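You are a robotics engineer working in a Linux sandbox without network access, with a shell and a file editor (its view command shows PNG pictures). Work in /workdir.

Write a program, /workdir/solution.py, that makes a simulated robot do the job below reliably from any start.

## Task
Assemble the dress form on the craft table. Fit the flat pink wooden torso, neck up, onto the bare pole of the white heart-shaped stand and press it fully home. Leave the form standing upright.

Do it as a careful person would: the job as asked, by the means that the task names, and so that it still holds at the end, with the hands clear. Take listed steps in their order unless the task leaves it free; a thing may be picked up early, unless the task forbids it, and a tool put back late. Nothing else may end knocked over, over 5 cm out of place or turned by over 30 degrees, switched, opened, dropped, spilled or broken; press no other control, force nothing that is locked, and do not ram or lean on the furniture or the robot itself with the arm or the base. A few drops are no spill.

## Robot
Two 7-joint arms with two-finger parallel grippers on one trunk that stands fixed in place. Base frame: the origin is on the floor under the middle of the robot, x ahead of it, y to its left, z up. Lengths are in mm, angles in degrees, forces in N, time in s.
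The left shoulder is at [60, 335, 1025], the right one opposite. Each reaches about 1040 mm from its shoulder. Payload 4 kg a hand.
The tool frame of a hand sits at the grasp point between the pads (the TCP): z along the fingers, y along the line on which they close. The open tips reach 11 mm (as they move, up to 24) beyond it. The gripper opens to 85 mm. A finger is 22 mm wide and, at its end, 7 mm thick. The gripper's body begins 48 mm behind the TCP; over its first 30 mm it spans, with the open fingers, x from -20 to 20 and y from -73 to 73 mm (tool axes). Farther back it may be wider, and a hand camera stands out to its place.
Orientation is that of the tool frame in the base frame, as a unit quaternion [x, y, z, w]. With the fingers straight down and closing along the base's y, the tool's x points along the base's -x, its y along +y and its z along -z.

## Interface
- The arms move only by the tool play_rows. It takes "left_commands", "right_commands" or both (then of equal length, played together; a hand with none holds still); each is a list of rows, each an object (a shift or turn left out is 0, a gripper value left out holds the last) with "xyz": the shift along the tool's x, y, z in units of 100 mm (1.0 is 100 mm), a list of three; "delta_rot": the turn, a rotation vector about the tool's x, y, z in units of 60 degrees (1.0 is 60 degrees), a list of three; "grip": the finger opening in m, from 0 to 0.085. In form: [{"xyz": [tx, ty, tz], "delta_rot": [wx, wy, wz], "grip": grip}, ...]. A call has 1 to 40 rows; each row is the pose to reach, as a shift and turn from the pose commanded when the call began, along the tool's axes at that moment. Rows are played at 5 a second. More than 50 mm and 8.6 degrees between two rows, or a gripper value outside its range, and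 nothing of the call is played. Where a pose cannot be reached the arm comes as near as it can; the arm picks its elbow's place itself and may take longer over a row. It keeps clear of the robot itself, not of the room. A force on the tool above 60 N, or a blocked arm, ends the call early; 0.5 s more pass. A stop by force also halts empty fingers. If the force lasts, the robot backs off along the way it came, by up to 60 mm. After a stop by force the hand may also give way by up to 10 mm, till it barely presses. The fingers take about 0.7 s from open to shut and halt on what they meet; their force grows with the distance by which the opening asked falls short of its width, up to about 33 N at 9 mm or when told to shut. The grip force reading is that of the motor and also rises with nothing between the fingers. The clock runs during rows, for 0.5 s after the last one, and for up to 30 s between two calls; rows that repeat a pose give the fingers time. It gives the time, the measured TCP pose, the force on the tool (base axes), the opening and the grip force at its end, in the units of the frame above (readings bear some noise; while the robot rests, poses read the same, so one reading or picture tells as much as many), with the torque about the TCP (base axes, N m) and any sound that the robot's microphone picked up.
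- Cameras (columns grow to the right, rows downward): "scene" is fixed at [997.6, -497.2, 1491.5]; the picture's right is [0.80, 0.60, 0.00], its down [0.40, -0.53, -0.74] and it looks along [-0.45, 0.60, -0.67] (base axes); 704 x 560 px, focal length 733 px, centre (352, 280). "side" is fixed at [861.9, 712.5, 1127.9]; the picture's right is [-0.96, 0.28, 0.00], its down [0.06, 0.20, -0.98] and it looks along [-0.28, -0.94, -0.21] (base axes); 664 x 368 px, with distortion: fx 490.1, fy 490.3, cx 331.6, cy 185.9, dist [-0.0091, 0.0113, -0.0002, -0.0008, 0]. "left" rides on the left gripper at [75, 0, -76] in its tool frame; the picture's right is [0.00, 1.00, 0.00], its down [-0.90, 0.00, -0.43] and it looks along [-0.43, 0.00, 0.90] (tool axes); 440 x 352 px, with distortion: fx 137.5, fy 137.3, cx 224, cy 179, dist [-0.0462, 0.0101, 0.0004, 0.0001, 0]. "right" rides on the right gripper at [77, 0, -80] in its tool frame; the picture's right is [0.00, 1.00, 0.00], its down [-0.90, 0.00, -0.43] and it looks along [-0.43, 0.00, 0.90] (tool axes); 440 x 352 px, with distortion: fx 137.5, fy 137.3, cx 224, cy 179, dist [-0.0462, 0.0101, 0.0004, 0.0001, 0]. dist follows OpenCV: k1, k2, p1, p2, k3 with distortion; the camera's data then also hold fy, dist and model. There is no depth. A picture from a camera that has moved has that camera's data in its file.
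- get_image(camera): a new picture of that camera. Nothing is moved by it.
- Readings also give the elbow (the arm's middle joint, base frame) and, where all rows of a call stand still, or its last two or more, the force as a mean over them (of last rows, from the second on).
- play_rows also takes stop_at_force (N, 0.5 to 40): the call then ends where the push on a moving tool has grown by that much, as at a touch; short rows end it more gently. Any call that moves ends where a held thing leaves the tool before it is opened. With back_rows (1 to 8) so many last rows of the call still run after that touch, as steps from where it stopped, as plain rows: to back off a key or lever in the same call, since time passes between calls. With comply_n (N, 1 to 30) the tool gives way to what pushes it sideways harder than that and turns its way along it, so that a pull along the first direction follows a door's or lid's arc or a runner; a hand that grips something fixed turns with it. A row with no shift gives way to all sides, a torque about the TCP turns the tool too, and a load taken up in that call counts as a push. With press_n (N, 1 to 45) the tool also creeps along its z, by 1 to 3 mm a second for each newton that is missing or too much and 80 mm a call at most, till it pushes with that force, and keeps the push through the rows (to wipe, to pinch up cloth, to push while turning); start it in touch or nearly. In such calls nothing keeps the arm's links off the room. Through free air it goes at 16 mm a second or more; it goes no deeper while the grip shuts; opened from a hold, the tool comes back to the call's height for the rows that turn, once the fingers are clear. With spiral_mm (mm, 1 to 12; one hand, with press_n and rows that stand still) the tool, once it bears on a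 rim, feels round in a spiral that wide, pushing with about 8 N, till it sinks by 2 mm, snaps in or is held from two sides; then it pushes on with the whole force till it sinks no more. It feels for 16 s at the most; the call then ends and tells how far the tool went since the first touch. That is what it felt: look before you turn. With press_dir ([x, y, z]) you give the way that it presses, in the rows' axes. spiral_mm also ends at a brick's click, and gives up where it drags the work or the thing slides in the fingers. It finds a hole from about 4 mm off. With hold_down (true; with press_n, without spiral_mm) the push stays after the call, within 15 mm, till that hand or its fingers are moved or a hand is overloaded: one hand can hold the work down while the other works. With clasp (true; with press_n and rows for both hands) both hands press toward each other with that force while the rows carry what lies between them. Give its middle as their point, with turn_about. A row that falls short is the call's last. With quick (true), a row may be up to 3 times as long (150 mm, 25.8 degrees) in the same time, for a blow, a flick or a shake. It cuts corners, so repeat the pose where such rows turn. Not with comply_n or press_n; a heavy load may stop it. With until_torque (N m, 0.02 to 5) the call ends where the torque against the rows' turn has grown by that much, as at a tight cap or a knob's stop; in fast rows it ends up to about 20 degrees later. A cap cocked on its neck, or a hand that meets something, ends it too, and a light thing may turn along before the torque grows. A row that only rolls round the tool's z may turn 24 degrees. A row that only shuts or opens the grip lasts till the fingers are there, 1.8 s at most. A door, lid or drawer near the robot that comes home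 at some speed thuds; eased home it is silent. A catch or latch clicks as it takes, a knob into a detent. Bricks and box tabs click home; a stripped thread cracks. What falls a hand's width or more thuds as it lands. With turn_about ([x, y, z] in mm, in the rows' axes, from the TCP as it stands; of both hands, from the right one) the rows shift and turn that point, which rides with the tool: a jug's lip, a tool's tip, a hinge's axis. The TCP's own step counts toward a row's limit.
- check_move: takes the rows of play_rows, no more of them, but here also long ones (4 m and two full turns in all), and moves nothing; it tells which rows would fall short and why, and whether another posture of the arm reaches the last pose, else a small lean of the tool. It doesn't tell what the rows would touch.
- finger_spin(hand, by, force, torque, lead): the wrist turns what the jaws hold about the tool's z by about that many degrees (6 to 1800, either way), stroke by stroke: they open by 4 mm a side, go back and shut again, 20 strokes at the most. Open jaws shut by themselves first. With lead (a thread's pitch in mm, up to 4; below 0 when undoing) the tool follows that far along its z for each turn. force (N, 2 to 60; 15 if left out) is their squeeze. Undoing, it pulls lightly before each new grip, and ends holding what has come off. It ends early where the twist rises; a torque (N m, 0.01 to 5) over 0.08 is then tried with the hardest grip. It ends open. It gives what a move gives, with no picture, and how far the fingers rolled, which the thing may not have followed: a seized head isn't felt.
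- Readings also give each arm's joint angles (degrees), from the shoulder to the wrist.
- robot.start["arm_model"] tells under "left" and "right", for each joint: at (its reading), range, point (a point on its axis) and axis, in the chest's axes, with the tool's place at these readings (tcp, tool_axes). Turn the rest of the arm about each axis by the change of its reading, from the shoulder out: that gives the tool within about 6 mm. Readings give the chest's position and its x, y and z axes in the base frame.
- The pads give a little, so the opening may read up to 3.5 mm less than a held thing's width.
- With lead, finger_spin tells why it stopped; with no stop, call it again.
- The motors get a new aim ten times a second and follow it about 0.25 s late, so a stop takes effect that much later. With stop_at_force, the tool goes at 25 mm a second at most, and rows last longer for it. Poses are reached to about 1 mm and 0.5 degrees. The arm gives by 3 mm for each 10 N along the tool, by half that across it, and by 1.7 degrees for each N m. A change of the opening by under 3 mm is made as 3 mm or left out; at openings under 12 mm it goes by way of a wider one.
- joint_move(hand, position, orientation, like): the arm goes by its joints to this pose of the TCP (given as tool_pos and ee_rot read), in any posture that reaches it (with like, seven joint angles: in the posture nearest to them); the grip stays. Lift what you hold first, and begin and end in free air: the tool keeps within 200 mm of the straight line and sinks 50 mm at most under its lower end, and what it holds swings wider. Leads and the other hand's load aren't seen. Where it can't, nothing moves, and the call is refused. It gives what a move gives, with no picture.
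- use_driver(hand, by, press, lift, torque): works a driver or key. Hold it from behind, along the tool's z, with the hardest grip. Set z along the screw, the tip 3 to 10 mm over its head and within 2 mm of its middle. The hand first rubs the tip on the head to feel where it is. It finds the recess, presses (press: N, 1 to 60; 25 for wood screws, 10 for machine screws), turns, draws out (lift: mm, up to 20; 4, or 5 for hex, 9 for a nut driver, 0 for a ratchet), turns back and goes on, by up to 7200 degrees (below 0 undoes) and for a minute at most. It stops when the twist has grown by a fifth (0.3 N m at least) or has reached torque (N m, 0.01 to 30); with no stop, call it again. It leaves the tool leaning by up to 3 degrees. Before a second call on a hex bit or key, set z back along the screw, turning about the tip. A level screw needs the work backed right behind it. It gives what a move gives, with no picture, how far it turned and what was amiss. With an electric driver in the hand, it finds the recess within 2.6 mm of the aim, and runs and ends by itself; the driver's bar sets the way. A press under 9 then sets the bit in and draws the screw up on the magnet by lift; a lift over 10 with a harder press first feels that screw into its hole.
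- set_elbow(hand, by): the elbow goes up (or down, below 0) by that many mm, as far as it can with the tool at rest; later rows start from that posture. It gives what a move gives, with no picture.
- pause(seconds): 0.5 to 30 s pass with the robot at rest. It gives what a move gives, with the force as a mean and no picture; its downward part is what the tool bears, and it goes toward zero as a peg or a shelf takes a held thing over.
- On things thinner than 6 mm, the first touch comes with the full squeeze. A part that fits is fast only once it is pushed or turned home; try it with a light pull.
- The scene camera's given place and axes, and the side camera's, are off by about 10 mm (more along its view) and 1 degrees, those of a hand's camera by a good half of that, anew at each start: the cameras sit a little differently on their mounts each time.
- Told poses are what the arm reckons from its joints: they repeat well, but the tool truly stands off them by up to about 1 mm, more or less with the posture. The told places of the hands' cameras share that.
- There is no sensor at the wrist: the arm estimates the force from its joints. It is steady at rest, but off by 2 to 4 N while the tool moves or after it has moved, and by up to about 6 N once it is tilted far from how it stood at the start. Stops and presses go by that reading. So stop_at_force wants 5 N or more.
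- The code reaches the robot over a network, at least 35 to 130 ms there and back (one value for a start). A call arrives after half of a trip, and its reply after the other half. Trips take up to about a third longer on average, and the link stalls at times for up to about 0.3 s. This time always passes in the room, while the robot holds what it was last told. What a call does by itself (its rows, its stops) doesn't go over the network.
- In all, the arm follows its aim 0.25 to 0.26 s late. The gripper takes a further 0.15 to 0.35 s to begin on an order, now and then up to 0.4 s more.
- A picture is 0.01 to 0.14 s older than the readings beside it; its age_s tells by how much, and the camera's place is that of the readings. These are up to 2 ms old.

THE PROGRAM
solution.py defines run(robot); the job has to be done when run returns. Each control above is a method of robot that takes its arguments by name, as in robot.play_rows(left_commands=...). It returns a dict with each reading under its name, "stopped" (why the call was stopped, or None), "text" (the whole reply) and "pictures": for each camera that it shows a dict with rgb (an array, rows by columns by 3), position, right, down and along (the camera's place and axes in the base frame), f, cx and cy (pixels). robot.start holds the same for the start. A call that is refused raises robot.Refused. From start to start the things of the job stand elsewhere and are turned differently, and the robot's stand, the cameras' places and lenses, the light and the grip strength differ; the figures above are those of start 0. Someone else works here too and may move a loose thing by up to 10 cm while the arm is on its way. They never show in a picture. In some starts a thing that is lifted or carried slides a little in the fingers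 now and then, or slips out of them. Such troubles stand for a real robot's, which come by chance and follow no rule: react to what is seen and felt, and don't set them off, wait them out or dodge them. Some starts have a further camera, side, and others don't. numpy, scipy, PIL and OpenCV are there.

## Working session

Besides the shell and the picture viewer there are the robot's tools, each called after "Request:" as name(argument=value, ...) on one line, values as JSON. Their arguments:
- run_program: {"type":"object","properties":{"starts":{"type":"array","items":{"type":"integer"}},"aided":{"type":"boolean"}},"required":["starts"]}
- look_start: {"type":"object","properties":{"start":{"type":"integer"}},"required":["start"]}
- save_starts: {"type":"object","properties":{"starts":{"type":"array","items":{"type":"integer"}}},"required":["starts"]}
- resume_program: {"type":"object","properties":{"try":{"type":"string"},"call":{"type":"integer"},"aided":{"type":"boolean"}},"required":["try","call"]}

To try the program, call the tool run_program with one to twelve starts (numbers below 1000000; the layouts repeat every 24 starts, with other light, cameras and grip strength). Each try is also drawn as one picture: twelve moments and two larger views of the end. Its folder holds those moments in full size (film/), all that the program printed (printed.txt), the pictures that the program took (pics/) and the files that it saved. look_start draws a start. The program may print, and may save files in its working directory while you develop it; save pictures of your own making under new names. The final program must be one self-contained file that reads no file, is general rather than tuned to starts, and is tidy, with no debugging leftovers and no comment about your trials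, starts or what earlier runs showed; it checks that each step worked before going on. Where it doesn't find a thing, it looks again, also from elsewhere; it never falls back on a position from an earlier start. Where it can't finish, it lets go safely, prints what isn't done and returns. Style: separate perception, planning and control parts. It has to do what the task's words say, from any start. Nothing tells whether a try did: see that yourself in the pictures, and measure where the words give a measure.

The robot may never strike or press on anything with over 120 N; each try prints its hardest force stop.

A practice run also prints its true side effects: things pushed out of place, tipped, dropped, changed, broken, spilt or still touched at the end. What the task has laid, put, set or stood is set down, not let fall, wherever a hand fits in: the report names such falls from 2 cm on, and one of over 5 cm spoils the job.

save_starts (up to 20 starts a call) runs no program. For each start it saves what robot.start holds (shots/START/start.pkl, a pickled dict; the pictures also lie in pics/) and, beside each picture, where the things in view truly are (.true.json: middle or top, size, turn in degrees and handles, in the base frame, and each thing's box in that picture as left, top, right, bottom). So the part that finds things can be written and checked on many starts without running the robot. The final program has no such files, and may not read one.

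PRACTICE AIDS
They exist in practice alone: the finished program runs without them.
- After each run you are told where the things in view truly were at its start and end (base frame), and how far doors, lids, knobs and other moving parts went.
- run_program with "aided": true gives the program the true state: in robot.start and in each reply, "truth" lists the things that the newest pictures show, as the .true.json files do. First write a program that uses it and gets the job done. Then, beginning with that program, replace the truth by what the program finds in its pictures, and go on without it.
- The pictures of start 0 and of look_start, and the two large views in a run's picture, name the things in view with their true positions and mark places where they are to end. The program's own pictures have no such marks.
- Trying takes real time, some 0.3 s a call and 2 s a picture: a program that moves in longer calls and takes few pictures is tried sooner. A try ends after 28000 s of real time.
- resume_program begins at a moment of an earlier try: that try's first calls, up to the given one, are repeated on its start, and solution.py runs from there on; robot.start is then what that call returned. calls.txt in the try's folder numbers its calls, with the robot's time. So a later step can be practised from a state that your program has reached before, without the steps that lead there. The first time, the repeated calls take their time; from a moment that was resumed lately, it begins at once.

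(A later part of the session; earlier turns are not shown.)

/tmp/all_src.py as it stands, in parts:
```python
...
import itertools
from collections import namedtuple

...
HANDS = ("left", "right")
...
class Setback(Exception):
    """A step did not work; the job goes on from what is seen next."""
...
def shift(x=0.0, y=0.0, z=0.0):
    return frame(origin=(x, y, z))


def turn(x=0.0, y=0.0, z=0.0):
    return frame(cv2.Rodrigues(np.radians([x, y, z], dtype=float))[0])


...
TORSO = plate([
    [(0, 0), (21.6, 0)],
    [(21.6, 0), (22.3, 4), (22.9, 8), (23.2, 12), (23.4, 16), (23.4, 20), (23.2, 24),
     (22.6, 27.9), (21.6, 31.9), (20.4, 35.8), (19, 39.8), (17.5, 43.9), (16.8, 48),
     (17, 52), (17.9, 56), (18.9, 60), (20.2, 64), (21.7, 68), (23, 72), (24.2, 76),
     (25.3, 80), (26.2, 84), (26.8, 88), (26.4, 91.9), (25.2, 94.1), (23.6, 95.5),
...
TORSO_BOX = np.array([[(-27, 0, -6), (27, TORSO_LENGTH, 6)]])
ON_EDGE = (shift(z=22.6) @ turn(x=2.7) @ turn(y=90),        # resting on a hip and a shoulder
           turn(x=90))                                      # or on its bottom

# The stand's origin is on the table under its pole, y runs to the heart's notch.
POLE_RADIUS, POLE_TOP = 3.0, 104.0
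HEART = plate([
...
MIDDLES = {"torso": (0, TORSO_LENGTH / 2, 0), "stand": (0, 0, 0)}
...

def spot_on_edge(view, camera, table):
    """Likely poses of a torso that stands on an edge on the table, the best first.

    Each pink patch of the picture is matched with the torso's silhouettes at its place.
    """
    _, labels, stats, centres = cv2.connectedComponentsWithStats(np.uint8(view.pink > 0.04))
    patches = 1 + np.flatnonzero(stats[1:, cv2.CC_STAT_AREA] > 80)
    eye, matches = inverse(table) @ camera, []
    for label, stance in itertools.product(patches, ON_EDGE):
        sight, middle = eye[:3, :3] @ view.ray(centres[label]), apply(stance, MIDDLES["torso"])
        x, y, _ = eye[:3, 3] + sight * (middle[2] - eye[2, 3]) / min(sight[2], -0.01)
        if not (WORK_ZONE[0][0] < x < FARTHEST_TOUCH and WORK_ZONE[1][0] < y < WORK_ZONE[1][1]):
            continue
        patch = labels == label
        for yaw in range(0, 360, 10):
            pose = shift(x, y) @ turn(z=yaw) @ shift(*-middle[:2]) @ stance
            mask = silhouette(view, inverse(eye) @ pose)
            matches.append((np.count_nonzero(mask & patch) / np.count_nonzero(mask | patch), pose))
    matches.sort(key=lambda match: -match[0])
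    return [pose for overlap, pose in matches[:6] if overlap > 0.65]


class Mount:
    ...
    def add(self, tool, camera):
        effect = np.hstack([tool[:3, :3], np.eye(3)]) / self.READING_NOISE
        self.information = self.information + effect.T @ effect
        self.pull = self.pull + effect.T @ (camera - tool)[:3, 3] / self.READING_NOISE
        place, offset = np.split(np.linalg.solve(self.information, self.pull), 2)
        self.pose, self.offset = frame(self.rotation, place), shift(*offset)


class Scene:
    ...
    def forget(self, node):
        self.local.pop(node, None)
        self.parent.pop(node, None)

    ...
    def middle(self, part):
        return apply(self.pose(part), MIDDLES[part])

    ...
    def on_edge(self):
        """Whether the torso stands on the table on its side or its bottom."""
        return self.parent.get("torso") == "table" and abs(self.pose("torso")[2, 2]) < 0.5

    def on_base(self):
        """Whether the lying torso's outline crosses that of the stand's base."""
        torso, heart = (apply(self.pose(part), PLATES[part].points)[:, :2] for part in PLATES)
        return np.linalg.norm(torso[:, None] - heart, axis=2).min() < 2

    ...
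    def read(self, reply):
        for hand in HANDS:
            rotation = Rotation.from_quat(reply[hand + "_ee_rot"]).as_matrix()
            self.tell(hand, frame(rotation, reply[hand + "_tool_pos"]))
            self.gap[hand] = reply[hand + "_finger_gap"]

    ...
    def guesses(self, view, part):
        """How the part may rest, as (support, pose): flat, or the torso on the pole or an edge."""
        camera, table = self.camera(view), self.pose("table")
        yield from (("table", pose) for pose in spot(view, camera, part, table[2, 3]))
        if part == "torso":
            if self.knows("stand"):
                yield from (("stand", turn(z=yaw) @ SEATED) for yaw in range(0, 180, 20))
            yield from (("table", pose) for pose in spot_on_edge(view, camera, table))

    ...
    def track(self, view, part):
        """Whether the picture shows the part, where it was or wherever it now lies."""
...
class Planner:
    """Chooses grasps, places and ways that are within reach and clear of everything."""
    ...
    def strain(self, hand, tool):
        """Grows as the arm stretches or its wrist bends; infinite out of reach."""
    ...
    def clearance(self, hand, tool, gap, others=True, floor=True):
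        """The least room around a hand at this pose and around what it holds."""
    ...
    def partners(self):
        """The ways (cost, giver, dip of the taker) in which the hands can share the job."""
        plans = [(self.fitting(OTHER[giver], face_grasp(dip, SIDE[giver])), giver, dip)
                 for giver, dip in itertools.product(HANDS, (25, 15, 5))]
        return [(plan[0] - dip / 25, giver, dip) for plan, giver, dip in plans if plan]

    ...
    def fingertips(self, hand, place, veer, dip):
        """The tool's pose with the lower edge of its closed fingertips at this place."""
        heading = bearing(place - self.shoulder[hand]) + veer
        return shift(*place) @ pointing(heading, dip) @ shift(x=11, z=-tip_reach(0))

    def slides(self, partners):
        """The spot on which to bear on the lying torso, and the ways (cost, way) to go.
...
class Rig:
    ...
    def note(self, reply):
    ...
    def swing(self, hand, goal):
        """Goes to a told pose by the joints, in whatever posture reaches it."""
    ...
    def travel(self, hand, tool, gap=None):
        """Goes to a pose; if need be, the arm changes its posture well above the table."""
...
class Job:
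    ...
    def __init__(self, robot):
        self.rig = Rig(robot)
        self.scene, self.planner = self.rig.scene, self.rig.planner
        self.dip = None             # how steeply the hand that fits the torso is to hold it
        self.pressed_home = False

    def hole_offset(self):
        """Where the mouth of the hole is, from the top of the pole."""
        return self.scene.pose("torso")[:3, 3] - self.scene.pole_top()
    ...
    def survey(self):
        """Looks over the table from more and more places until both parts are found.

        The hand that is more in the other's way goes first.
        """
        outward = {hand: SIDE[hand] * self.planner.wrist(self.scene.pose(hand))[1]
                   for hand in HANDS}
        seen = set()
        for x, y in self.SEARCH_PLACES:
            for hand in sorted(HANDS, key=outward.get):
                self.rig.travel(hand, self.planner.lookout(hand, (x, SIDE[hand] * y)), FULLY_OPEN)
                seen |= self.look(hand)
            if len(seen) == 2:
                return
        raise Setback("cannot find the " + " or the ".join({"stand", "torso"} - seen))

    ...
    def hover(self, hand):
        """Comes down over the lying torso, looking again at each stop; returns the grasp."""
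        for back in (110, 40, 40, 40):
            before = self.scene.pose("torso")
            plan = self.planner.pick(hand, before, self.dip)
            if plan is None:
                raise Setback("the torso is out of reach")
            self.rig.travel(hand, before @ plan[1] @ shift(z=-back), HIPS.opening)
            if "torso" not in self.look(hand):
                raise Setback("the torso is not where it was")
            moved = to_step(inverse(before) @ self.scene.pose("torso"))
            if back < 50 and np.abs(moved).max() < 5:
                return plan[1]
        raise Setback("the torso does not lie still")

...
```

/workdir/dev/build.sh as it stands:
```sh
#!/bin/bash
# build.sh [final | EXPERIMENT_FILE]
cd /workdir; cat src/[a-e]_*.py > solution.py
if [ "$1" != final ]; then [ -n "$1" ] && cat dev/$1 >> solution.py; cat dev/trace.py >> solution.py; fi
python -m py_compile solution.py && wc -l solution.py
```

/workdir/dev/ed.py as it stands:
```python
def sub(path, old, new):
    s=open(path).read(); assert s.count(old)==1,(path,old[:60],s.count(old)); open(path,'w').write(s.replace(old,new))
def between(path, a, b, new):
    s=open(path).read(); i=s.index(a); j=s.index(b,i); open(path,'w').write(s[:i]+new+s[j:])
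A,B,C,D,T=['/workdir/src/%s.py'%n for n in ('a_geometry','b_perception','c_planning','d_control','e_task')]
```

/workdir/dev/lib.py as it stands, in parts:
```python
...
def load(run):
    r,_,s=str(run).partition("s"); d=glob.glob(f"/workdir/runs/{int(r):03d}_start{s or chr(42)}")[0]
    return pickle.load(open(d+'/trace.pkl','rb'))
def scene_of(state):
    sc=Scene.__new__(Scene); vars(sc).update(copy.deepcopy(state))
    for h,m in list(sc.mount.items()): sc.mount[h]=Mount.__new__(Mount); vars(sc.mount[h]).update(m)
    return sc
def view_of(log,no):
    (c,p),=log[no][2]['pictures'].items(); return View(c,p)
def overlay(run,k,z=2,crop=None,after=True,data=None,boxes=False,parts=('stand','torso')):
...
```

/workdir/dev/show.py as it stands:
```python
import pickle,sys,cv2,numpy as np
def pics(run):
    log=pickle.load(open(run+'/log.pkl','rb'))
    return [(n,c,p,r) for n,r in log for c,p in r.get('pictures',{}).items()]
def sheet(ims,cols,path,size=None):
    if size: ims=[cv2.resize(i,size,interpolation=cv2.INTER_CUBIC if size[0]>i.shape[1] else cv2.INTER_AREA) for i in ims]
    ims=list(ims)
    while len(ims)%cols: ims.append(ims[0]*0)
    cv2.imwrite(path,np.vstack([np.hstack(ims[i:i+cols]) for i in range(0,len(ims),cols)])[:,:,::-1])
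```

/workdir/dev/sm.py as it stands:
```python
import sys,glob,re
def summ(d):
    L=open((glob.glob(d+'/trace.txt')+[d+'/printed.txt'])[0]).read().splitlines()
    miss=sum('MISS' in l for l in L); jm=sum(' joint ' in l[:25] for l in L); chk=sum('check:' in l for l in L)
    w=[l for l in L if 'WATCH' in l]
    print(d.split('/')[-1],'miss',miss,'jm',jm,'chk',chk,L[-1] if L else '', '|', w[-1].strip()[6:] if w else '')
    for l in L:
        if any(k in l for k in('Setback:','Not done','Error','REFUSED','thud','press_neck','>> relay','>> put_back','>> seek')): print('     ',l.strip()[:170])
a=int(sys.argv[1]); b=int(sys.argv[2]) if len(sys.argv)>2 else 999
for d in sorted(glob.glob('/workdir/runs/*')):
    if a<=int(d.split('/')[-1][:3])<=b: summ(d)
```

```bash
cd /workdir/dev && cat > /tmp/p.py <<'E'
import sys; sys.path.insert(0,'/workdir/dev')
from lib import *
ims=[]
for run in ('39s65','39s76','39s137','39s113'):
    log,fits=load(run)
    k=[i for i,f in enumerate(fits) if f[2]=='torso' and f[3] and f[3]>=0.6 and (run!='39s113' or f[3]>0.75)][-1]
    sc=scene_of(fits[k][5]); v=view_of(log,fits[k][0]); p=Planner(log[0][2],sc)
    p.inland=[scene_of(f[5]).middle('torso')[0] for f in fits if f[2]=='torso' and f[3] and f[3]>.75][0]
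    print(run,k,sc.middle('torso'),sc.middle('stand'),'edge',sc.on_edge(),'base',sc.on_base(),'wood',sc.on_wood)
    spot_,ways=p.slides(p.partners()); print('  spot',spot_,[w for c,w in ways][:4])
    for hand in HANDS:
      for veer in (-50,-25,0,25,50):
        t=p.fingertips(hand,spot_,veer,32); s=p.strain(hand,t)
        if s<np.inf: print('    ',hand,veer,round(s,2),round(p.clearance(hand,t,0,False,False),1),round(p.clearance(hand,t@shift(z=-60),0,False,False),1),[round(float(p.strain(hand,shift(*w)@t)),1) for c,w in ways][:4])
    ims.append(overlay(run,k,z=4,crop=('torso',MIDDLES['torso'],500,400),data=(log,fits)))
sheet(ims,2,'/tmp/a.png')
E
python /tmp/p.py; awk '/EXPERIMENT/{f=1} f' ../runs/039_start113/trace.txt | grep -E "^   #|>> nudge" | sed -n 14,30p | cut -c1-150
```

```text
39s65 126 [910.67  11.13 785.46] [870.37   6.8  760.33] edge True base False wood False
  spot [910.67  11.13 791.46] [array([-179.41, -311.13,   -0.  ]), array([-179.41, -251.13,   -0.  ]), array([-179.41, -191.13,   -0.  ]), array([-179.41, -131.13,   -0.  ])]
     left -25 0.35 2.0 25.7 [0.2, 0.2, 0.1, 0.1]
     left 0 0.21 0.0 8.9 [0.4, 0.2, 0.2, 0.1]
     left 25 0.35 0.0 2.0 [inf, 1.2, 0.4, 0.3]
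     right -25 0.4 0.0 2.4 [0.1, 0.1, 0.1, 0.1]
     right 0 0.22 0.0 3.1 [0.1, 0.1, 0.1, 0.1]
     right 25 0.4 0.0 18.1 [0.3, 0.2, 0.2, 0.1]
39s76 44 [990.43  17.6  766.88] [937.81 -27.8  760.84] edge False base True wood False
  spot [1022.01   15.28  772.82] [array([ 57.09, -18.44,   0.  ]), array([53.41, 27.33,  0.  ]), array([18.44, 57.09,  0.  ])]
39s137 103 [976.26  25.57 765.62] [870.28   6.22 759.83] edge False base False wood False
  spot [976.26  25.57 771.62] [array([-241.8 , -325.57,    0.  ]), array([-241.8 , -265.57,    0.  ]), array([-241.8 , -205.57,    0.  ]), array([-241.8 , -145.57,    0.  ])]
     left 0 0.48 0.0 0.0 [0.5, 0.2, 0.2, 0.1]
     right 0 0.9 0.0 0.0 [0.1, 0.1, 0.1, 0.1]
39s113 82 [955.9   26.74 766.65] [869.7    6.59 760.87] edge False base False wood True
  spot [955.9   26.74 772.65] [array([-226.41, -326.74,    0.  ]), array([-226.41, -266.74,    0.  ]), array([-226.41, -206.74,    0.  ]), array([-226.41, -146.74,    0.  ])]
     left -25 0.82 12.4 39.4 [0.2, 0.2, 0.1, 0.1]
     left 0 0.33 0.0 10.6 [0.4, 0.2, 0.2, 0.1]
     left 25 0.82 0.0 0.0 [inf, 2.1, 0.5, 0.3]
     right 0 0.47 0.0 0.0 [0.1, 0.1, 0.1, 0.1]
   #82 t117.5 play_ left x8 [787.1, 64.2, 950.6] F [-0.5, -2.7, -0.3] gap 85.2 0.2 q [33, 44, 16, 77, 1, 16, -17]  
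   #85 t120.8 play_ left x8 [623.7, 188.9, 949.6] F [-1.1, -2.7, -3.1] gap 85.2 0.0 q [36, 24, 22, 118, 3, -4, -16]  
   #88 t122.9 play_ right x6 [726.7, -179.2, 1030.9] F [-0.9, 1.5, 1.0] gap 85.2 0.0 q [-17, 53, -78, 71, -107, -71, -47]  
>> nudge [] t122.9
   #91 t126.3 play_ right x6 [852.9, -211.5, 1029.7] F [-1.5, 0.3, -0.1] gap 85.2 0.1 q [-5, 64, -75, 33, -105, -76, -24]  
   #93 t129.2 play_ left x10 [910.1, 73.5, 955.3] F [-1.3, -1.7, -1.1] gap 85.2 0.2 q [-11, 72, -61, 47, 31, 28, 32]  
   #95 t133.6 play_ left x2 [910.3, 73.6, 956.2] F [-0.9, -2.0, -1.1] gap 0.0 21.4 q [-11, 72, -61, 47, 31, 28, 32]  
   #97 t135.6 play_ left x6 [946.4, 37.5, 819.2] F [-1.2, -3.2, -1.1] gap 0.0 21.2 q [-2, 89, -64, 30, 30, 27, 43]  
   #98 t139.3 play_ left x15 [947.2, 38.5, 793.8] F [-1.1, -1.6, 0.5] gap 0.0 21.1 q [-2, 91, -65, 29, 30, 26, 46]  stopped in row 15 (left hand): the
   #99 t143.3 play_ left x17 [929.3, 153.8, 793.5] F [2.4, -8.0, 8.9] gap 0.0 15.4 q [-17, 90, -68, 43, 29, 24, 54]  
   #100 t145.5 play_ left x8 [927.2, 158.5, 862.6] F [-1.8, -2.4, -0.9] gap 0.0 21.1 q [-18, 83, -65, 45, 27, 28, 48]  
   #102 t148.1 play_ left x8 [760.5, 166.4, 949.2] F [-1.0, -1.3, -1.1] gap 85.2 0.1 q [23, 37, 12, 90, 0, 8, -11]  
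   #105 t151.3 play_ left x6 [623.7, 190.1, 948.4] F [-1.4, -3.6, -0.3] gap 85.2 0.1 q [35, 24, 21, 118, 0, -5, -12]  
   #108 t154.6 play_ right x6 [726.9, -179.0, 1030.3] F [0.2, 0.7, 1.9] gap 85.2 0.2 q [-17, 53, -77, 71, -107, -70, -47]  
   #111 t158.0 play_ left x7 [784.0, 150.8, 949.9] F [-1.3, -2.6, -1.0] gap 85.2 0.0 q [25, 40, 13, 85, -1, 11, -11]  
   #114 t161.4 play_ right x5 [839.2, -152.5, 1031.1] F [-0.2, 2.5, 1.7] gap 85.2 0.1 q [0, 63, -73, 34, -106, -76, -26]  
   #117 t165.0 play_ left x8 [549.5, 148.3, 950.9] F [-2.1, -2.8, -1.5] gap 85.2 0.0 q [58, 20, 38, 128, -6, -7, -13]  
```

View /tmp/a.png

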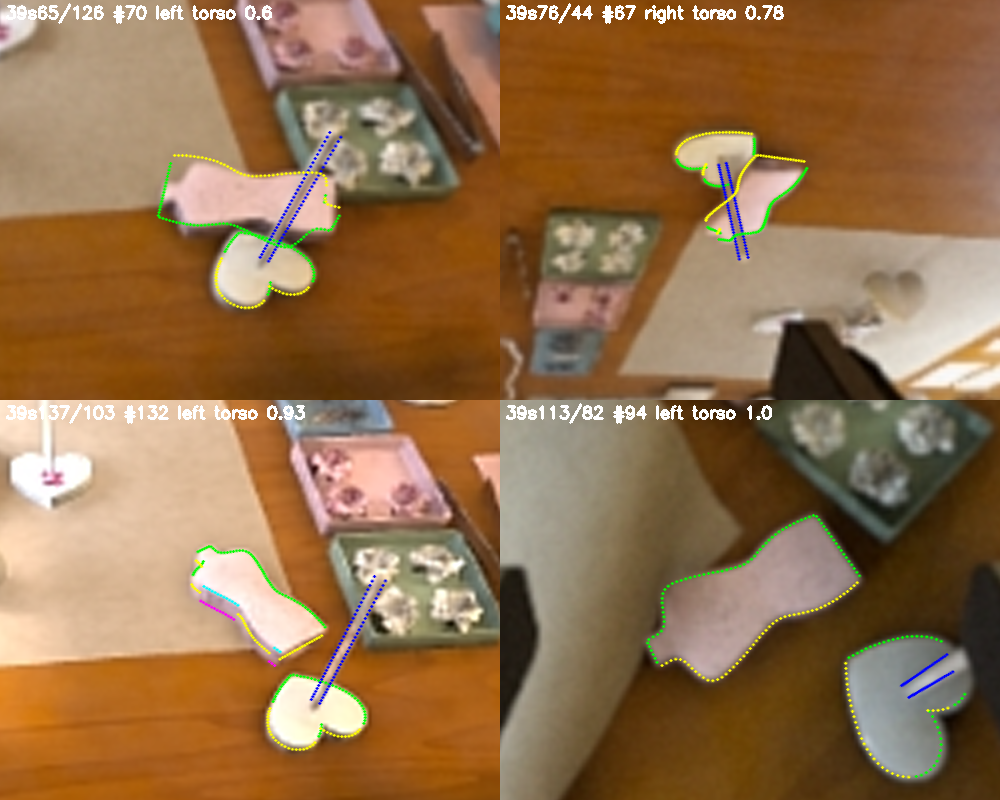

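```bash
cd /workdir/dev && cat > /tmp/e.py <<'E'
import sys; sys.path.insert(0,'/workdir/dev')
from ed import *
between(A,'ON_EDGE = ','\n# The stand','''STANCES = (shift(z=TORSO.high),                             # resting on a face,
           shift(z=22.6) @ turn(x=2.7) @ turn(y=90),        # on a hip and a shoulder,
           turn(x=90))                                      # or on its bottom
''')
sub(B,'''def spot_on_edge(view, camera, table):
    """Likely poses of a torso that stands on an edge on the table, the best first.
''','''def spot_pink(view, camera, table):
    """Likely poses of a torso that rests in any stance, also on paper, the best first.
''')
sub(B,'patches, ON_EDGE)','patches, STANCES)')
sub(B,'spot_on_edge(view, camera, table))','spot_pink(view, camera, table))')
sub(T,'''        self.pressed_home = False

''','''        self.pressed_home = False
        self.search_places = deque(self.SEARCH_PLACES)

''')
sub(T,'for x, y in self.SEARCH_PLACES:','for x, y in self.search_places:')
sub(T,'''        if plan is None:
            raise Setback("the torso is out of reach")
        _, hand, tool, way = plan
''','''        if plan is None:
            scene.forget("torso")
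            self.search_places.rotate(-1)       # it may look different from elsewhere
            raise Setback("the torso is out of reach")
        _, hand, tool, way = plan
''')
sub(A,'import namedtuple','import deque, namedtuple')
E
python /tmp/e.py; grep -n "ON_EDGE\|spot_on_edge" ../src/*.py *.py | cut -c1-120; cat > /tmp/p.py <<'E'
import sys; sys.path.insert(0,'/workdir/dev')
from lib import *
for run,first in (('39s65',47),('39s113',102),('38s17',47),('39s137',47),('37s4',45)):
    log,fits=load(run); done=set()
    for k,f in enumerate(fits):
        no=f[0]
        if no<=first or no in done or f[2]!='torso' or len(done)>7: continue
        done.add(no)
        sc=scene_of(f[4]); v=view_of(log,no); sc.forget('torso')
        tr=[t for t in log[no][2].get('truth',[]) if t['name'].startswith('pink t')]
        t=time.time(); ok=sc.track(v,'torso')
        print(run,no,v.hand,ok,ok and (sc.middle('torso'),'edge' if sc.on_edge() else 'flat','wood' if sc.on_wood else 'paper'),tr and tr[0]['centre'],'%.1fs'%(time.time()-t))
E
python /tmp/p.py
```

```text
q2.py:5:for st in ON_EDGE:
q2.py:6:    P=np.vstack([apply(st,TORSO.points+z*UP) for z in (-6,6)]); print(P[:,2].min(), apply(st,MIDDLES['torso']), 
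q2.py:11:    r=spot_on_edge(v,v.told,shift(z=760))
q3.py:17:        for o,pose in spot_on_edge(v,sc.camera(v),sc.pose('table')):
q4.py:8:        for o,pose in spot_on_edge(v,sc.camera(v),sc.pose('table')):
x_edge.py:13:    stance = ON_EDGE[1 if n % 3 == 0 else 0]
39s65 49 right True (array([927.8 ,   6.21, 766.19]), 'flat', 'paper') [921.0, 5.0, 772.0] 0.8s
39s65 52 left False False [921.0, 5.0, 772.0] 1.3s
39s65 55 right True (array([928.71,   6.25, 766.13]), 'flat', 'paper') [921.0, 5.0, 772.0] 0.8s
39s65 58 left False False [921.0, 5.0, 772.0] 1.3s
39s65 61 right True (array([928.54,   6.28, 766.16]), 'flat', 'paper') [921.0, 5.0, 772.0] 0.8s
39s65 64 left False False [921.0, 5.0, 772.0] 1.3s
39s65 67 right True (array([928.45,   6.33, 766.2 ]), 'flat', 'paper') [921.0, 5.0, 772.0] 0.8s
39s65 70 left False False [921.0, 5.0, 772.0] 1.4s
39s113 103 left False False [937.0, 145.0, 766.0] 1.2s
39s113 106 left False False [937.0, 145.0, 766.0] 1.1s
39s113 109 right False False [937.0, 145.0, 766.0] 1.1s
39s113 112 left False False [937.0, 145.0, 766.0] 1.2s
39s113 115 right False False [937.0, 145.0, 766.0] 1.1s
39s113 118 left False False [937.0, 145.0, 766.0] 1.1s
39s113 121 right False False [937.0, 145.0, 766.0] 1.3s
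39s113 124 left False False [937.0, 145.0, 766.0] 1.2s
38s17 49 right True (array([969.93,  55.97, 785.67]), 'edge', 'paper') [973.0, 61.0, 786.0] 1.2s
38s17 52 left True (array([972.37,  62.76, 785.57]), 'edge', 'paper') [973.0, 61.0, 786.0] 1.3s
38s17 57 left True (array([973.36,  60.81, 785.71]), 'edge', 'paper') [973.0, 61.0, 786.0] 1.4s
38s17 66 left True (array([999.12,  41.64, 766.38]), 'flat', 'paper') [999.0, 41.0, 766.0] 0.8s
38s17 69 left True (array([998.73,  41.69, 766.38]), 'flat', 'paper') [999.0, 41.0, 766.0] 0.8s
38s17 72 right True (array([994.72,  36.86, 766.35]), 'flat', 'paper') [999.0, 41.0, 766.0] 0.8s
38s17 75 right True (array([998.08,  39.64, 766.4 ]), 'flat', 'paper') [999.0, 41.0, 766.0] 0.8s
38s17 78 left True (array([998.42,  41.4 , 766.41]), 'flat', 'paper') [999.0, 41.0, 766.0] 0.8s
39s137 49 left True (array([736.21, 134.82, 765.34]), 'flat', 'wood') [737.0, 133.0, 766.0] 0.8s
39s137 57 left False False [732.0, 139.0, 853.0] 1.3s
39s137 61 right False False [732.0, 139.0, 852.0] 1.0s
39s137 68 left False False [732.0, 139.0, 852.0] 1.4s
39s137 78 left False False [871.0, 5.0, 945.0] 1.4s
39s137 79 right False False [871.0, 5.0, 945.0] 1.3s
39s137 85 right False False [961.0, 52.0, 786.0] 1.2s
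39s137 88 left True (array([959.77,  53.76, 784.78]), 'edge', 'paper') [961.0, 52.0, 786.0] 1.2sTraceback (most recent call last):
  File "/tmp/p.py", line 11, in <module>
    t=time.time(); ok=sc.track(v,'torso')
                      ~~~~~~~~^^^^^^^^^^^
  File "/tmp/all_src.py", line 684, in track
    seen = self.find(view, part)
  File "/tmp/all_src.py", line 672, in find
    trial.rest(part, support, pose)
    ~~~~~~~~~~^^^^^^^^^^^^^^^^^^^^^
  File "/tmp/all_src.py", line 533, in rest
    self.on_wood &= part != "torso"
    ^^^^^^^^^^^^
AttributeError: 'Scene' object has no attribute 'on_wood'
```

```bash
cd /workdir/dev && cat > /tmp/v.py <<'E'
import sys; sys.path.insert(0,'/workdir/dev')
from lib import *
log,fits=load('39s113')
sheet([view_of(log,n).rgb.astype('u1') for n in (82+1,103)],2,'/tmp/a.png',(660,528))
E
python /tmp/v.py
```

```text
(no output)
```

View /tmp/a.png

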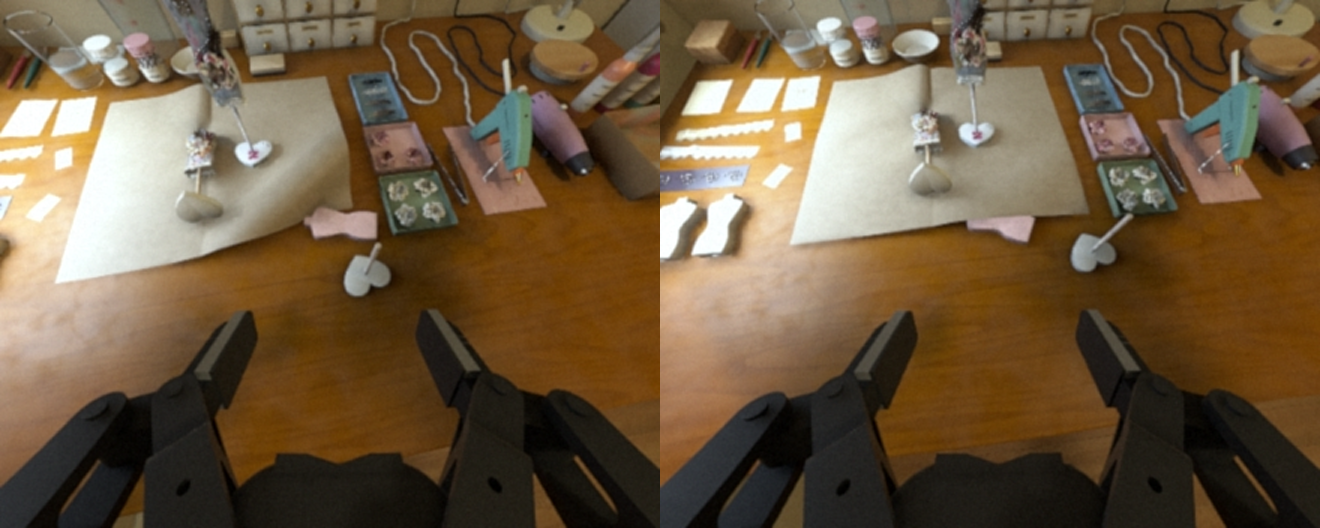

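```bash
cd /workdir/dev && sed -i 's/ON_EDGE\[1 if n % 3 == 0 else 0\]/STANCES[2 if n % 3 == 0 else 1]/' x_edge.py && ./build.sh x_edge.py
```

```text
1723 solution.py
```

Request:
run_program(starts=[3,8,14,21,10], aided=true)

```text
start 3: the program ran to its end; ended at 209 s after 152 calls; force stops 0; side effects: none; picture: runs/040_start3/film.png
truly, at the start (base frame, mm): heart-shaped stand middle [833.0, -148.0, 812.0], turned -3.0 degrees
truly, at the end (base frame, mm): heart-shaped stand middle [841.0, -221.0, 812.0], turned -8.0 degrees; pink torso middle [841.0, -219.0, 909.0], turned -142.0 degrees; white paper rose middle [1056.0, -131.0, 772.0], turned 135.0 degrees; white paper rose middle [1055.0, -179.0, 772.0], turned -127.0 degrees; green rose tray middle [1080.0, -155.0, 767.0], turned -90.0 degrees; white paper rose middle [1105.0, -131.0, 772.0], turned -171.0 degrees; white paper rose middle [1104.0, -179.0, 772.0], turned -9.0 degrees; small craft tongs middle [1132.0, -230.0, 766.0], turned 0.0 degrees; pink paper rose middle [1180.0, -130.0, 772.0], turned 18.0 degrees; pink paper rose middle [1180.0, -180.0, 772.0], turned -136.0 degrees; silicone mat middle [1145.0, -330.0, 761.0], turned -90.0 degrees
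truly, parts that move: glue gun trigger turns from 0 (shut) to 20 (open) degrees: -0 at the start, -0 to -0 on the way, -0 at the end; glue stick in the gun slides from 0 (shut) to 52 (open) mm: 0 at the start, 0 to 0 on the way, 0 at the end
Setback: EXPERIMENT stand it True 902 151 -53
Setback: EXPERIMENT let go
Setback: the stand is not where it was
The dress form is assembled. misses 0

start 8: the program ran to its end; ended at 187 s after 137 calls; force stops 0; side effects: none; picture: runs/040_start8/film.png
truly, at the start (base frame, mm): heart-shaped stand middle [721.0, -13.0, 812.0], turned -60.0 degrees
truly, at the end (base frame, mm): heart-shaped stand middle [721.0, -12.0, 812.0], turned -60.0 degrees; pink torso middle [723.0, -11.0, 909.0], turned 132.0 degrees; white paper rose middle [1006.0, -81.0, 772.0], turned 135.0 degrees; white paper rose middle [1005.0, -128.0, 772.0], turned -127.0 degrees; green rose tray middle [1030.0, -105.0, 767.0], turned -90.0 degrees; white paper rose middle [1055.0, -80.0, 772.0], turned -171.0 degrees; white paper rose middle [1054.0, -129.0, 772.0], turned -9.0 degrees
truly, parts that move: glue gun trigger turns from 0 (shut) to 20 (open) degrees: -0 at the start, -0 to -0 on the way, -0 at the end; glue stick in the gun slides from 0 (shut) to 52 (open) mm: 0 at the start, 0 to 0 on the way, 0 at the end; glue gun switch slides from 0 (shut) to 7 (open) mm: -0 at the start, -0 to -0 on the way, -0 at the end
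Setback: EXPERIMENT stand it False 841 -103 93
Setback: EXPERIMENT let go
The dress form is assembled. misses 0

start 14: the program ran to its end; ended at 201 s after 227 calls; force stops 0; side effects: none; picture: runs/040_start14/film.png
truly, at the start (base frame, mm): heart-shaped stand middle [839.0, -320.0, 812.0], turned 81.0 degrees
truly, at the end (base frame, mm): heart-shaped stand middle [839.0, -320.0, 812.0], turned 81.0 degrees; pink torso middle [804.0, -181.0, 766.0], turned -92.0 degrees
truly, parts that move: glue stick in the gun slides from 0 (shut) to 52 (open) mm: 0 at the start, 0 to 0 on the way, 0 at the end; glue gun trigger turns from 0 (shut) to 20 (open) degrees: -0 at the start, -0 to -0 on the way, -0 at the end
Setback: EXPERIMENT stand it False 857 -181 82
Setback: EXPERIMENT let go
Setback: the right arm finds no way
Setback: the right arm finds no way
Setback: the right arm finds no way
Setback: the right arm finds no way
Setback: the right arm finds no way
Not done: the torso is not pressed home on the stand's pole. misses 0

start 21: the program ran to its end; ended at 235 s after 163 calls; force stops 0; side effects: none; picture: runs/040_start21/film.png
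truly, at the start (base frame, mm): heart-shaped stand middle [908.0, 56.0, 812.0], turned -12.0 degrees; pink torso middle [773.0, 130.0, 766.0], turned -90.0 degrees
truly, at the end (base frame, mm): heart-shaped stand middle [883.0, -9.0, 812.0], turned -19.0 degrees; pink torso middle [884.0, -7.0, 909.0], turned 138.0 degrees; white paper rose middle [1006.0, -81.0, 772.0], turned 135.0 degrees; white paper rose middle [1005.0, -129.0, 772.0], turned -127.0 degrees; green rose tray middle [1030.0, -105.0, 767.0], turned -90.0 degrees; white paper rose middle [1055.0, -81.0, 772.0], turned -171.0 degrees; white paper rose middle [1054.0, -129.0, 772.0], turned -9.0 degrees; small craft tongs middle [1082.0, -180.0, 766.0], turned 0.0 degrees; pink paper rose middle [1130.0, -80.0, 772.0], turned 18.0 degrees; pink paper rose middle [1130.0, -130.0, 772.0], turned -136.0 degrees; silicone mat middle [1095.0, -280.0, 761.0], turned -90.0 degrees; pink rose tray middle [1155.0, -105.0, 767.0], turned -90.0 degrees; glue gun middle [1102.0, -280.0, 809.0], turned 180.0 degrees; glue gun trigger middle [1122.0, -280.0, 795.0], turned to -0.0 degrees (shut 0.0, open 20.0); pink paper rose middle [1179.0, -81.0, 772.0], turned -88.0 degrees; pearl-trimmed dress form middle [1183.0, 161.0, 872.0], turned -102.0 degrees
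truly, parts that move: glue gun trigger turns from 0 (shut) to 20 (open) degrees: -0 at the start, -0 to -0 on the way, -0 at the end; glue gun switch slides from 0 (shut) to 7 (open) mm: -0 at the start, -0 to -0 on the way, -0 at the end
Setback: EXPERIMENT stand it True 770 52 -97
Setback: EXPERIMENT let go
Setback: the stand is not where it was
The dress form is assembled. misses 0

start 10: the program ran to its end; ended at 267 s after 190 calls; force stops 0; side effects: none; picture: runs/040_start10/film.png
truly, at the start (base frame, mm): heart-shaped stand middle [832.0, -318.0, 812.0], turned -21.0 degrees; pink torso middle [723.0, 80.0, 766.0], turned -90.0 degrees
truly, at the end (base frame, mm): heart-shaped stand middle [786.0, -398.0, 812.0], turned -19.0 degrees; pink torso middle [787.0, -396.0, 909.0], turned 135.0 degrees; white paper rose middle [955.0, -179.0, 772.0], turned -127.0 degrees; spray box middle [1010.0, -650.0, 782.0], turned -90.0 degrees; white paper rose middle [956.0, -131.0, 772.0], turned 135.0 degrees; green rose tray middle [980.0, -155.0, 767.0], turned -90.0 degrees; silicone mat middle [1045.0, -330.0, 761.0], turned -90.0 degrees; white paper rose middle [1004.0, -179.0, 772.0], turned -9.0 degrees; small craft tongs middle [1032.0, -230.0, 766.0], turned 0.0 degrees; glue gun middle [1052.0, -330.0, 809.0], turned 180.0 degrees; heat tool middle [1082.0, -465.0, 785.0], turned 180.0 degrees; white paper rose middle [1005.0, -130.0, 772.0], turned -171.0 degrees; glue stick in the gun middle [1130.0, -330.0, 851.0], slid to 0.0 (shut 0.0, open 52.0)
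truly, parts that move: glue gun trigger turns from 0 (shut) to 20 (open) degrees: -0 at the start, -0 to -0 on the way, -0 at the end; glue gun switch slides from 0 (shut) to 7 (open) mm: -0 at the start, -0 to -0 on the way, -0 at the end; glue stick in the gun slides from 0 (shut) to 52 (open) mm: 0 at the start, 0 to 0 on the way, 0 at the end; heat tool switch slides from 0 (shut) to 7 (open) mm: 0 at the start, 0 to 0 on the way, 0 at the end; pump of the peach spray slides from 0 (shut) to 6 (open) mm: -0 at the start, -0 to -0 on the way, -0 at the end
Setback: EXPERIMENT stand it False 824 -71 102
Setback: EXPERIMENT let go
Setback: the stand is not where it was
Setback: the stand is out of reach with this grasp
The dress form is assembled. misses 0
```

```bash
cd /workdir && awk '/EXPERIMENT let go/{f=1} f' runs/040_start14/trace.txt | grep -vE "spot|fit [0-9]+ |truth heart" | cut -c1-250 | awk '!/check:/ || ++c%6==1' | sed -n 14,75p
```

```text
        truth pink  [856.0, -180.0, 786.0] -7.0 87
   #54 t89.0 play_ left x2 [789.6, -98.9, 977.9] F [-1.3, 1.6, -1.3] gap 0.0 18.4 q [32, 48, 4, 73, -66, 3, 64]  
   #56 t91.0 play_ left x6 [835.3, -125.1, 841.5] F [0.5, 0.2, -1.8] gap 0.0 18.7 q [22, 68, -20, 60, -53, -11, 69]  
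   #57 t93.8 play_ left x11 [835.0, -126.2, 816.9] F [1.0, 0.0, -2.1] gap 0.0 18.3 q [21, 71, -23, 60, -49, -12, 68]  
   #58 t99.6 play_ left x26 [826.8, -185.5, 817.3] F [0.1, 1.4, -1.1] gap 0.0 18.3 q [34, 72, -4, 52, -73, -6, 74]  
   #59 t101.9 play_ left x8 [827.4, -186.1, 897.6] F [0.1, 2.0, -1.2] gap 0.0 18.3 q [46, 67, 31, 52, -75, 14, 49]  
   #61 t103.9 play_ left x6 [681.1, -182.6, 949.5] F [-0.9, 1.8, -1.4] gap 85.2 0.1 q [73, 61, 64, 66, -55, 36, 3]  
        truth pink  [852.0, -208.0, 766.0] -95.0 90
>> fetch [] t103.9
>> survey [] t103.9
   #64 t108.0 play_ left x12 [624.2, 189.7, 951.5] F [0.1, 2.0, -0.8] gap 85.2 0.1 q [23, 23, 6, 117, -54, -7, 44]  
        truth pink  [852.0, -208.0, 766.0] -95.0 90
   #67 t111.0 play_ right x9 [623.6, -189.4, 951.0] F [-0.6, -1.6, 0.9] gap 85.2 0.1 q [148, -66, 85, 119, -68, -78, 92]  
        truth pink  [852.0, -208.0, 766.0] -95.0 90
>> nudge [] t111.0
>> step_aside ['left'] t111.0
>> look_closer ['right', 85.0] t111.0
   #70 t114.4 play_ right x7 [791.2, -190.1, 957.3] F [0.2, -1.1, 0.3] gap 85.2 0.0 q [166, -71, 100, 90, -51, -84, 82]  
        truth pink  [852.0, -208.0, 766.0] -95.0 90
   #72 t117.0 play_ right x2 [791.1, -190.2, 957.0] F [0.2, -1.1, 0.2] gap 0.0 16.7 q [166, -71, 100, 90, -51, -84, 82]  
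   #74 t119.0 play_ right x6 [839.6, -204.3, 819.6] F [-0.1, -0.3, 1.2] gap 0.0 16.7 q [167, -84, 109, 82, -38, -75, 78]  
   #75 t122.7 play_ right x15 [839.7, -203.6, 794.2] F [0.2, 0.7, 2.7] gap 0.0 16.9 q [168, -86, 110, 81, -36, -75, 76]  stopped in row 15 (right hand): the force on the tool changed by as much as was asked; the
   #76 t125.1 play_ right x9 [793.2, -177.8, 794.0] F [4.8, -2.1, 10.2] gap 0.0 13.1 q [170, -86, 111, 90, -34, -83, 70]  
   #77 t127.3 play_ right x8 [788.7, -176.2, 865.4] F [0.3, -0.4, -1.4] gap 0.0 17.0 q [169, -79, 106, 91, -43, -84, 75]  
   #79 t129.5 play_ right x7 [625.5, -198.3, 949.7] F [0.5, -0.3, -0.5] gap 85.2 0.1 q [147, -65, 86, 119, -68, -76, 91]  
        truth pink  [804.0, -181.0, 766.0] -92.0 90
>> fetch [] t129.5
>> survey [] t129.5
   #82 t131.6 play_ left x2 [624.0, 189.5, 949.1] F [-0.1, 0.8, -1.1] gap 85.2 0.1 q [23, 23, 6, 118, -54, -8, 44]  
        truth pink  [804.0, -181.0, 766.0] -92.0 90
   #85 t133.0 play_ right x2 [623.9, -189.3, 950.7] F [0.6, -0.4, -0.9] gap 85.2 0.2 q [148, -64, 86, 119, -68, -77, 91]  
        truth pink  [804.0, -181.0, 766.0] -92.0 90
>> pick ['right'] t133.0
>> step_aside ['left'] t133.0
      check: right hand would fall short: row 6 (row 6: joint 1 at its end (1 is at the shoulder); short by 5.0 mm and 1.0 degrees; another posture of the arm reaches the last pose)
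      check: right hand would fall short: row 24, 25, 26, 27, 28, 29 (row 24: joint 1 at its end (1 is at the shoulder); short by 9.0 mm and 0.0 degrees; another posture of the arm reaches the last pose)
      check: right hand would fall short: row 10, 11, 12, 13, 14, 15, 16, 17, 18, 19, 20, 21, 22, 23, 30, 32, 33, 34 (row 10: joint 7 at its end (1 is at the shoulder); short by 4.0 mm and 7.0 degrees; another posture of the arm reaches the la
   #102 t137.5 play_ right x5 [623.9, -189.2, 1051.0] F [-1.1, 0.6, -2.3] gap 64.0 0.0 q [145, -56, 76, 110, -83, -78, 102]  
   #103 t141.7 joint right x0 [752.3, -194.6, 1050.1] F [-0.5, -0.1, -0.4] gap 64.0 0.0 q [176, -62, 94, 34, -101, -99, 148]  
      check: right hand would fall short: row 28, 29, 30, 35 (row 28: joint 1, 7 at its end (1 is at the shoulder); short by 2.0 mm and 5.0 degrees; another posture of the arm reaches the last pose)
<< SETBACK pick the right arm finds no way
<< SETBACK fetch the right arm finds no way
Setback: the right arm finds no way
>> fetch [] t141.7
>> survey [] t141.7
   #111 t145.2 play_ right x7 [623.8, -189.6, 950.6] F [0.6, -0.3, 0.0] gap 85.2 0.0 q [147, -59, 92, 119, -70, -69, 88]  
        truth pink  [804.0, -181.0, 766.0] -92.0 90
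   #114 t146.6 play_ left x2 [624.1, 189.4, 949.4] F [-0.2, 2.4, -1.8] gap 85.2 0.0 q [23, 23, 6, 117, -54, -8, 44]  
        truth pink  [804.0, -181.0, 766.0] -92.0 90
>> pick ['right'] t146.6
>> step_aside ['left'] t146.6
      check: right hand would fall short: row 11, 12, 13, 14, 15 (row 11: joint 1 at its end (1 is at the shoulder); short by 8.0 mm and 1.0 degrees; another posture of the arm reaches the last pose)
      check: right hand would fall short: row 10, 11, 12, 13, 14, 15, 16, 17, 18, 19, 20, 21, 22, 23, 34 (row 10: joint 6, 7 at its end (1 is at the shoulder); short by 2.0 mm and 3.0 degrees; another posture of the arm reaches the last pose)
   #131 t151.1 play_ right x5 [623.8, -189.6, 1051.0] F [-0.2, 0.7, 0.0] gap 64.0 0.1 q [142, -50, 81, 110, -86, -69, 102]  
   #132 t155.2 joint right x0 [752.5, -194.8, 1051.7] F [0.6, -1.5, 1.6] gap 64.0 0.1 q [176, -62, 94, 34, -101, -99, 148]  
      check: right hand would fall short: row 18 (row 18: joint 1 at its end (1 is at the shoulder); short by 9.0 mm and 0.0 degrees; another posture of the arm reaches the last pose)
<< SETBACK pick the right arm finds no way
<< SETBACK fetch the right arm finds no way
Setback: the right arm finds no way
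>> fetch [] t155.2
>> survey [] t155.2
   #140 t158.7 play_ right x7 [623.8, -190.4, 949.3] F [1.7, 0.5, 0.7] gap 85.2 0.0 q [147, -59, 91, 119, -70, -69, 89]  
```

```bash
cd /workdir/dev && cat > /tmp/e.py <<'E'
import sys; sys.path.insert(0,'/workdir/dev')
from ed import *
between(D,'    def swing(','    def travel(','''    def swing(self, hand, goal):
        """Goes to a told pose by the joints, if it can with the arm bent as at first."""
        pose = {"position": list(goal[:3, 3]),
                "orientation": list(Rotation.from_matrix(goal[:3, :3]).as_quat())}
        usual = [*self.robot.start[hand + "_joint angles"][:4], 0, 0, 0]
        for posture in ({"like": usual}, {}):
            with contextlib.suppress(self.robot.Refused):
                self.note(self.robot.joint_move(hand=hand, **pose, **posture))
                self.aim[hand] = self.scene.told[hand]
                return True
        return False

''')
E
python /tmp/e.py; ./build.sh x_edge.py; cd ..; python - <<'E'
import glob,re
n=f=0
for d in sorted(glob.glob('runs/*/trace.txt')):
    if int(d[5:8])<26: continue
    L=open(d).read().splitlines(); n+=1
    fl=[l for l in L if (m:=re.search(r' q \[(-?\d+), (-?\d+)',l)) and abs(int(m[1]))>110]
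    jm=[l for l in L if ' joint ' in l[:25]]
    if fl or jm: print(d[5:-10],'flipped calls',len(fl),'joint moves',len(jm), (jm[0].split(' q ')[1][:40] if jm else ''), 'noway',sum('Setback: the' in l and 'no way' in l for l in L))
print(n)
E
```

```text
1724 solution.py
026_start37 flipped calls 4 joint moves 0  noway 0
026_start38 flipped calls 23 joint moves 0  noway 0
027_start14 flipped calls 19 joint moves 1 [-13, 45, -21, 105, -2, -55, -164]   noway 0
027_start15 flipped calls 1 joint moves 0  noway 0
028_start57 flipped calls 39 joint moves 0  noway 0
028_start58 flipped calls 4 joint moves 1 [27, 49, 20, 36, -38, 85, 64]   noway 0
035_start14 flipped calls 60 joint moves 0  noway 0
036_start6 flipped calls 0 joint moves 1 [-15, 48, -69, 68, 64, 67, 137]   noway 0
038_start13 flipped calls 4 joint moves 4 [13, -4, -1, 128, 32, 13, -38]   noway 4
040_start14 flipped calls 39 joint moves 5 [176, -62, 94, 34, -101, -99, 148]   noway 5
88
```

Request:
run_program(starts=[14], aided=true)

```text
start 14: the program ran to its end; ended at 218 s after 158 calls; force stops 0; side effects: none; picture: runs/041_start14/film.png
truly, at the start (base frame, mm): heart-shaped stand middle [839.0, -320.0, 812.0], turned 81.0 degrees
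truly, at the end (base frame, mm): heart-shaped stand middle [839.0, -319.0, 812.0], turned 81.0 degrees; pink torso middle [836.0, -319.0, 909.0], turned -40.0 degrees; white paper rose middle [1055.0, -129.0, 772.0], turned -127.0 degrees; spray box middle [1110.0, -600.0, 782.0], turned -90.0 degrees; white paper rose middle [1056.0, -81.0, 772.0], turned 135.0 degrees; silicone mat middle [1145.0, -280.0, 761.0], turned -90.0 degrees; glue gun middle [1152.0, -280.0, 809.0], turned 180.0 degrees; green rose tray middle [1080.0, -105.0, 767.0], turned -90.0 degrees; small craft tongs middle [1132.0, -180.0, 766.0], turned 0.0 degrees; heat tool middle [1182.0, -415.0, 785.0], turned 180.0 degrees; white paper rose middle [1104.0, -129.0, 772.0], turned -9.0 degrees
truly, parts that move: glue stick in the gun slides from 0 (shut) to 52 (open) mm: 0 at the start, 0 to 0 on the way, 0 at the end; glue gun trigger turns from 0 (shut) to 20 (open) degrees: -0 at the start, -0 to -0 on the way, -0 at the end; glue gun switch slides from 0 (shut) to 7 (open) mm: -0 at the start, -0 to -0 on the way, -0 at the end; heat tool switch slides from 0 (shut) to 7 (open) mm: 0 at the start, 0 to 0 on the way, 0 at the end
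Setback: EXPERIMENT stand it False 858 -181 82
Setback: EXPERIMENT let go
The dress form is assembled. misses 0
```

```bash
cd /workdir && grep -E " joint |REFUSED|check:" -B1 runs/041_start14/trace.txt | cut -c1-170 | grep -v "^--" | tail -12; python dev/sm.py 41; dev/build.sh; awk 'length>100' src/*.py
```

```text
      check: right hand would fall short: row 11, 12, 13, 14, 15 (row 11: joint 1 at its end (1 is at the shoulder); short by 9.0 mm and 1.0 degrees; another posture of t
      check: right hand would fall short: row 17, 18, 19, 20, 21, 22, 23 (row 17: joint 1 at its end (1 is at the shoulder); short by 8.0 mm and 0.0 degrees; another post
      check: right hand would fall short: row 24, 25, 26, 27, 28, 29 (row 24: joint 1 at its end (1 is at the shoulder); short by 14.0 mm and 0.0 degrees; another posture
      check: right hand would fall short: row 6, 7, 8, 9, 10, 11, 12, 13, 14, 15, 16, 17, 18, 19, 25, 26 (row 6: joint 7 at its end (1 is at the shoulder); short by 2.0 m
      check: right hand would fall short: row 9, 10, 11, 12, 13, 14, 15, 16, 17, 18, 19, 20, 21, 31 (row 9: joint 7 at its end (1 is at the shoulder); short by 7.0 mm and
      check: right hand would fall short: row 8, 9, 10, 11, 12, 13, 14, 15, 16, 17, 18, 19, 20, 21, 27, 28, 29, 30, 31, 32 (row 8: joint 7 at its end (1 is at the shoulde
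      check: right hand would fall short: row 10, 11, 12, 13, 14, 15, 16, 17, 18, 19, 20, 21, 22, 23, 34 (row 10: joint 7 at its end (1 is at the shoulder); short by 2.0 
      check: right hand would fall short: row 8, 9, 10, 11, 12, 13, 14, 15, 16, 17, 18, 19, 20, 21, 27, 28, 29, 30 (row 8: joint 7 at its end (1 is at the shoulder); shor
      check: right hand would fall short: row 10, 11, 12, 13, 14, 15, 16, 17, 18, 19, 20, 21, 22, 23, 30, 31, 32, 33, 34 (row 10: joint 7 at its end (1 is at the shoulder
      check: right hand would fall short: row 12, 13, 14, 15, 16, 17, 18, 19, 20, 21, 22, 23, 24, 25, 35, 36, 37 (row 12: joint 6, 7 at its end (1 is at the shoulder); sh
   #102 t137.3 play_ right x5 [624.0, -189.5, 1051.4] F [-0.8, 1.2, -1.2] gap 64.0 0.1 q [143, -52, 80, 110, -85, -72, 102]  
   #103 t146.6 joint right x0 [752.7, -194.5, 1050.4] F [1.7, 0.8, -0.1] gap 64.0 0.0 q [26, 53, 56, 33, -42, 90, -3]  
041_start14 miss 0 jm 1 chk 14 END t 217.9 calls 158 | off [-0.12 -0.65 -8.26] in torso xz [-0.3  -0.58] grasp [ 5.7  74.68] dip 14.5
      Setback: EXPERIMENT stand it False 858 -181 82
      Setback: EXPERIMENT let go
1689 solution.py
```

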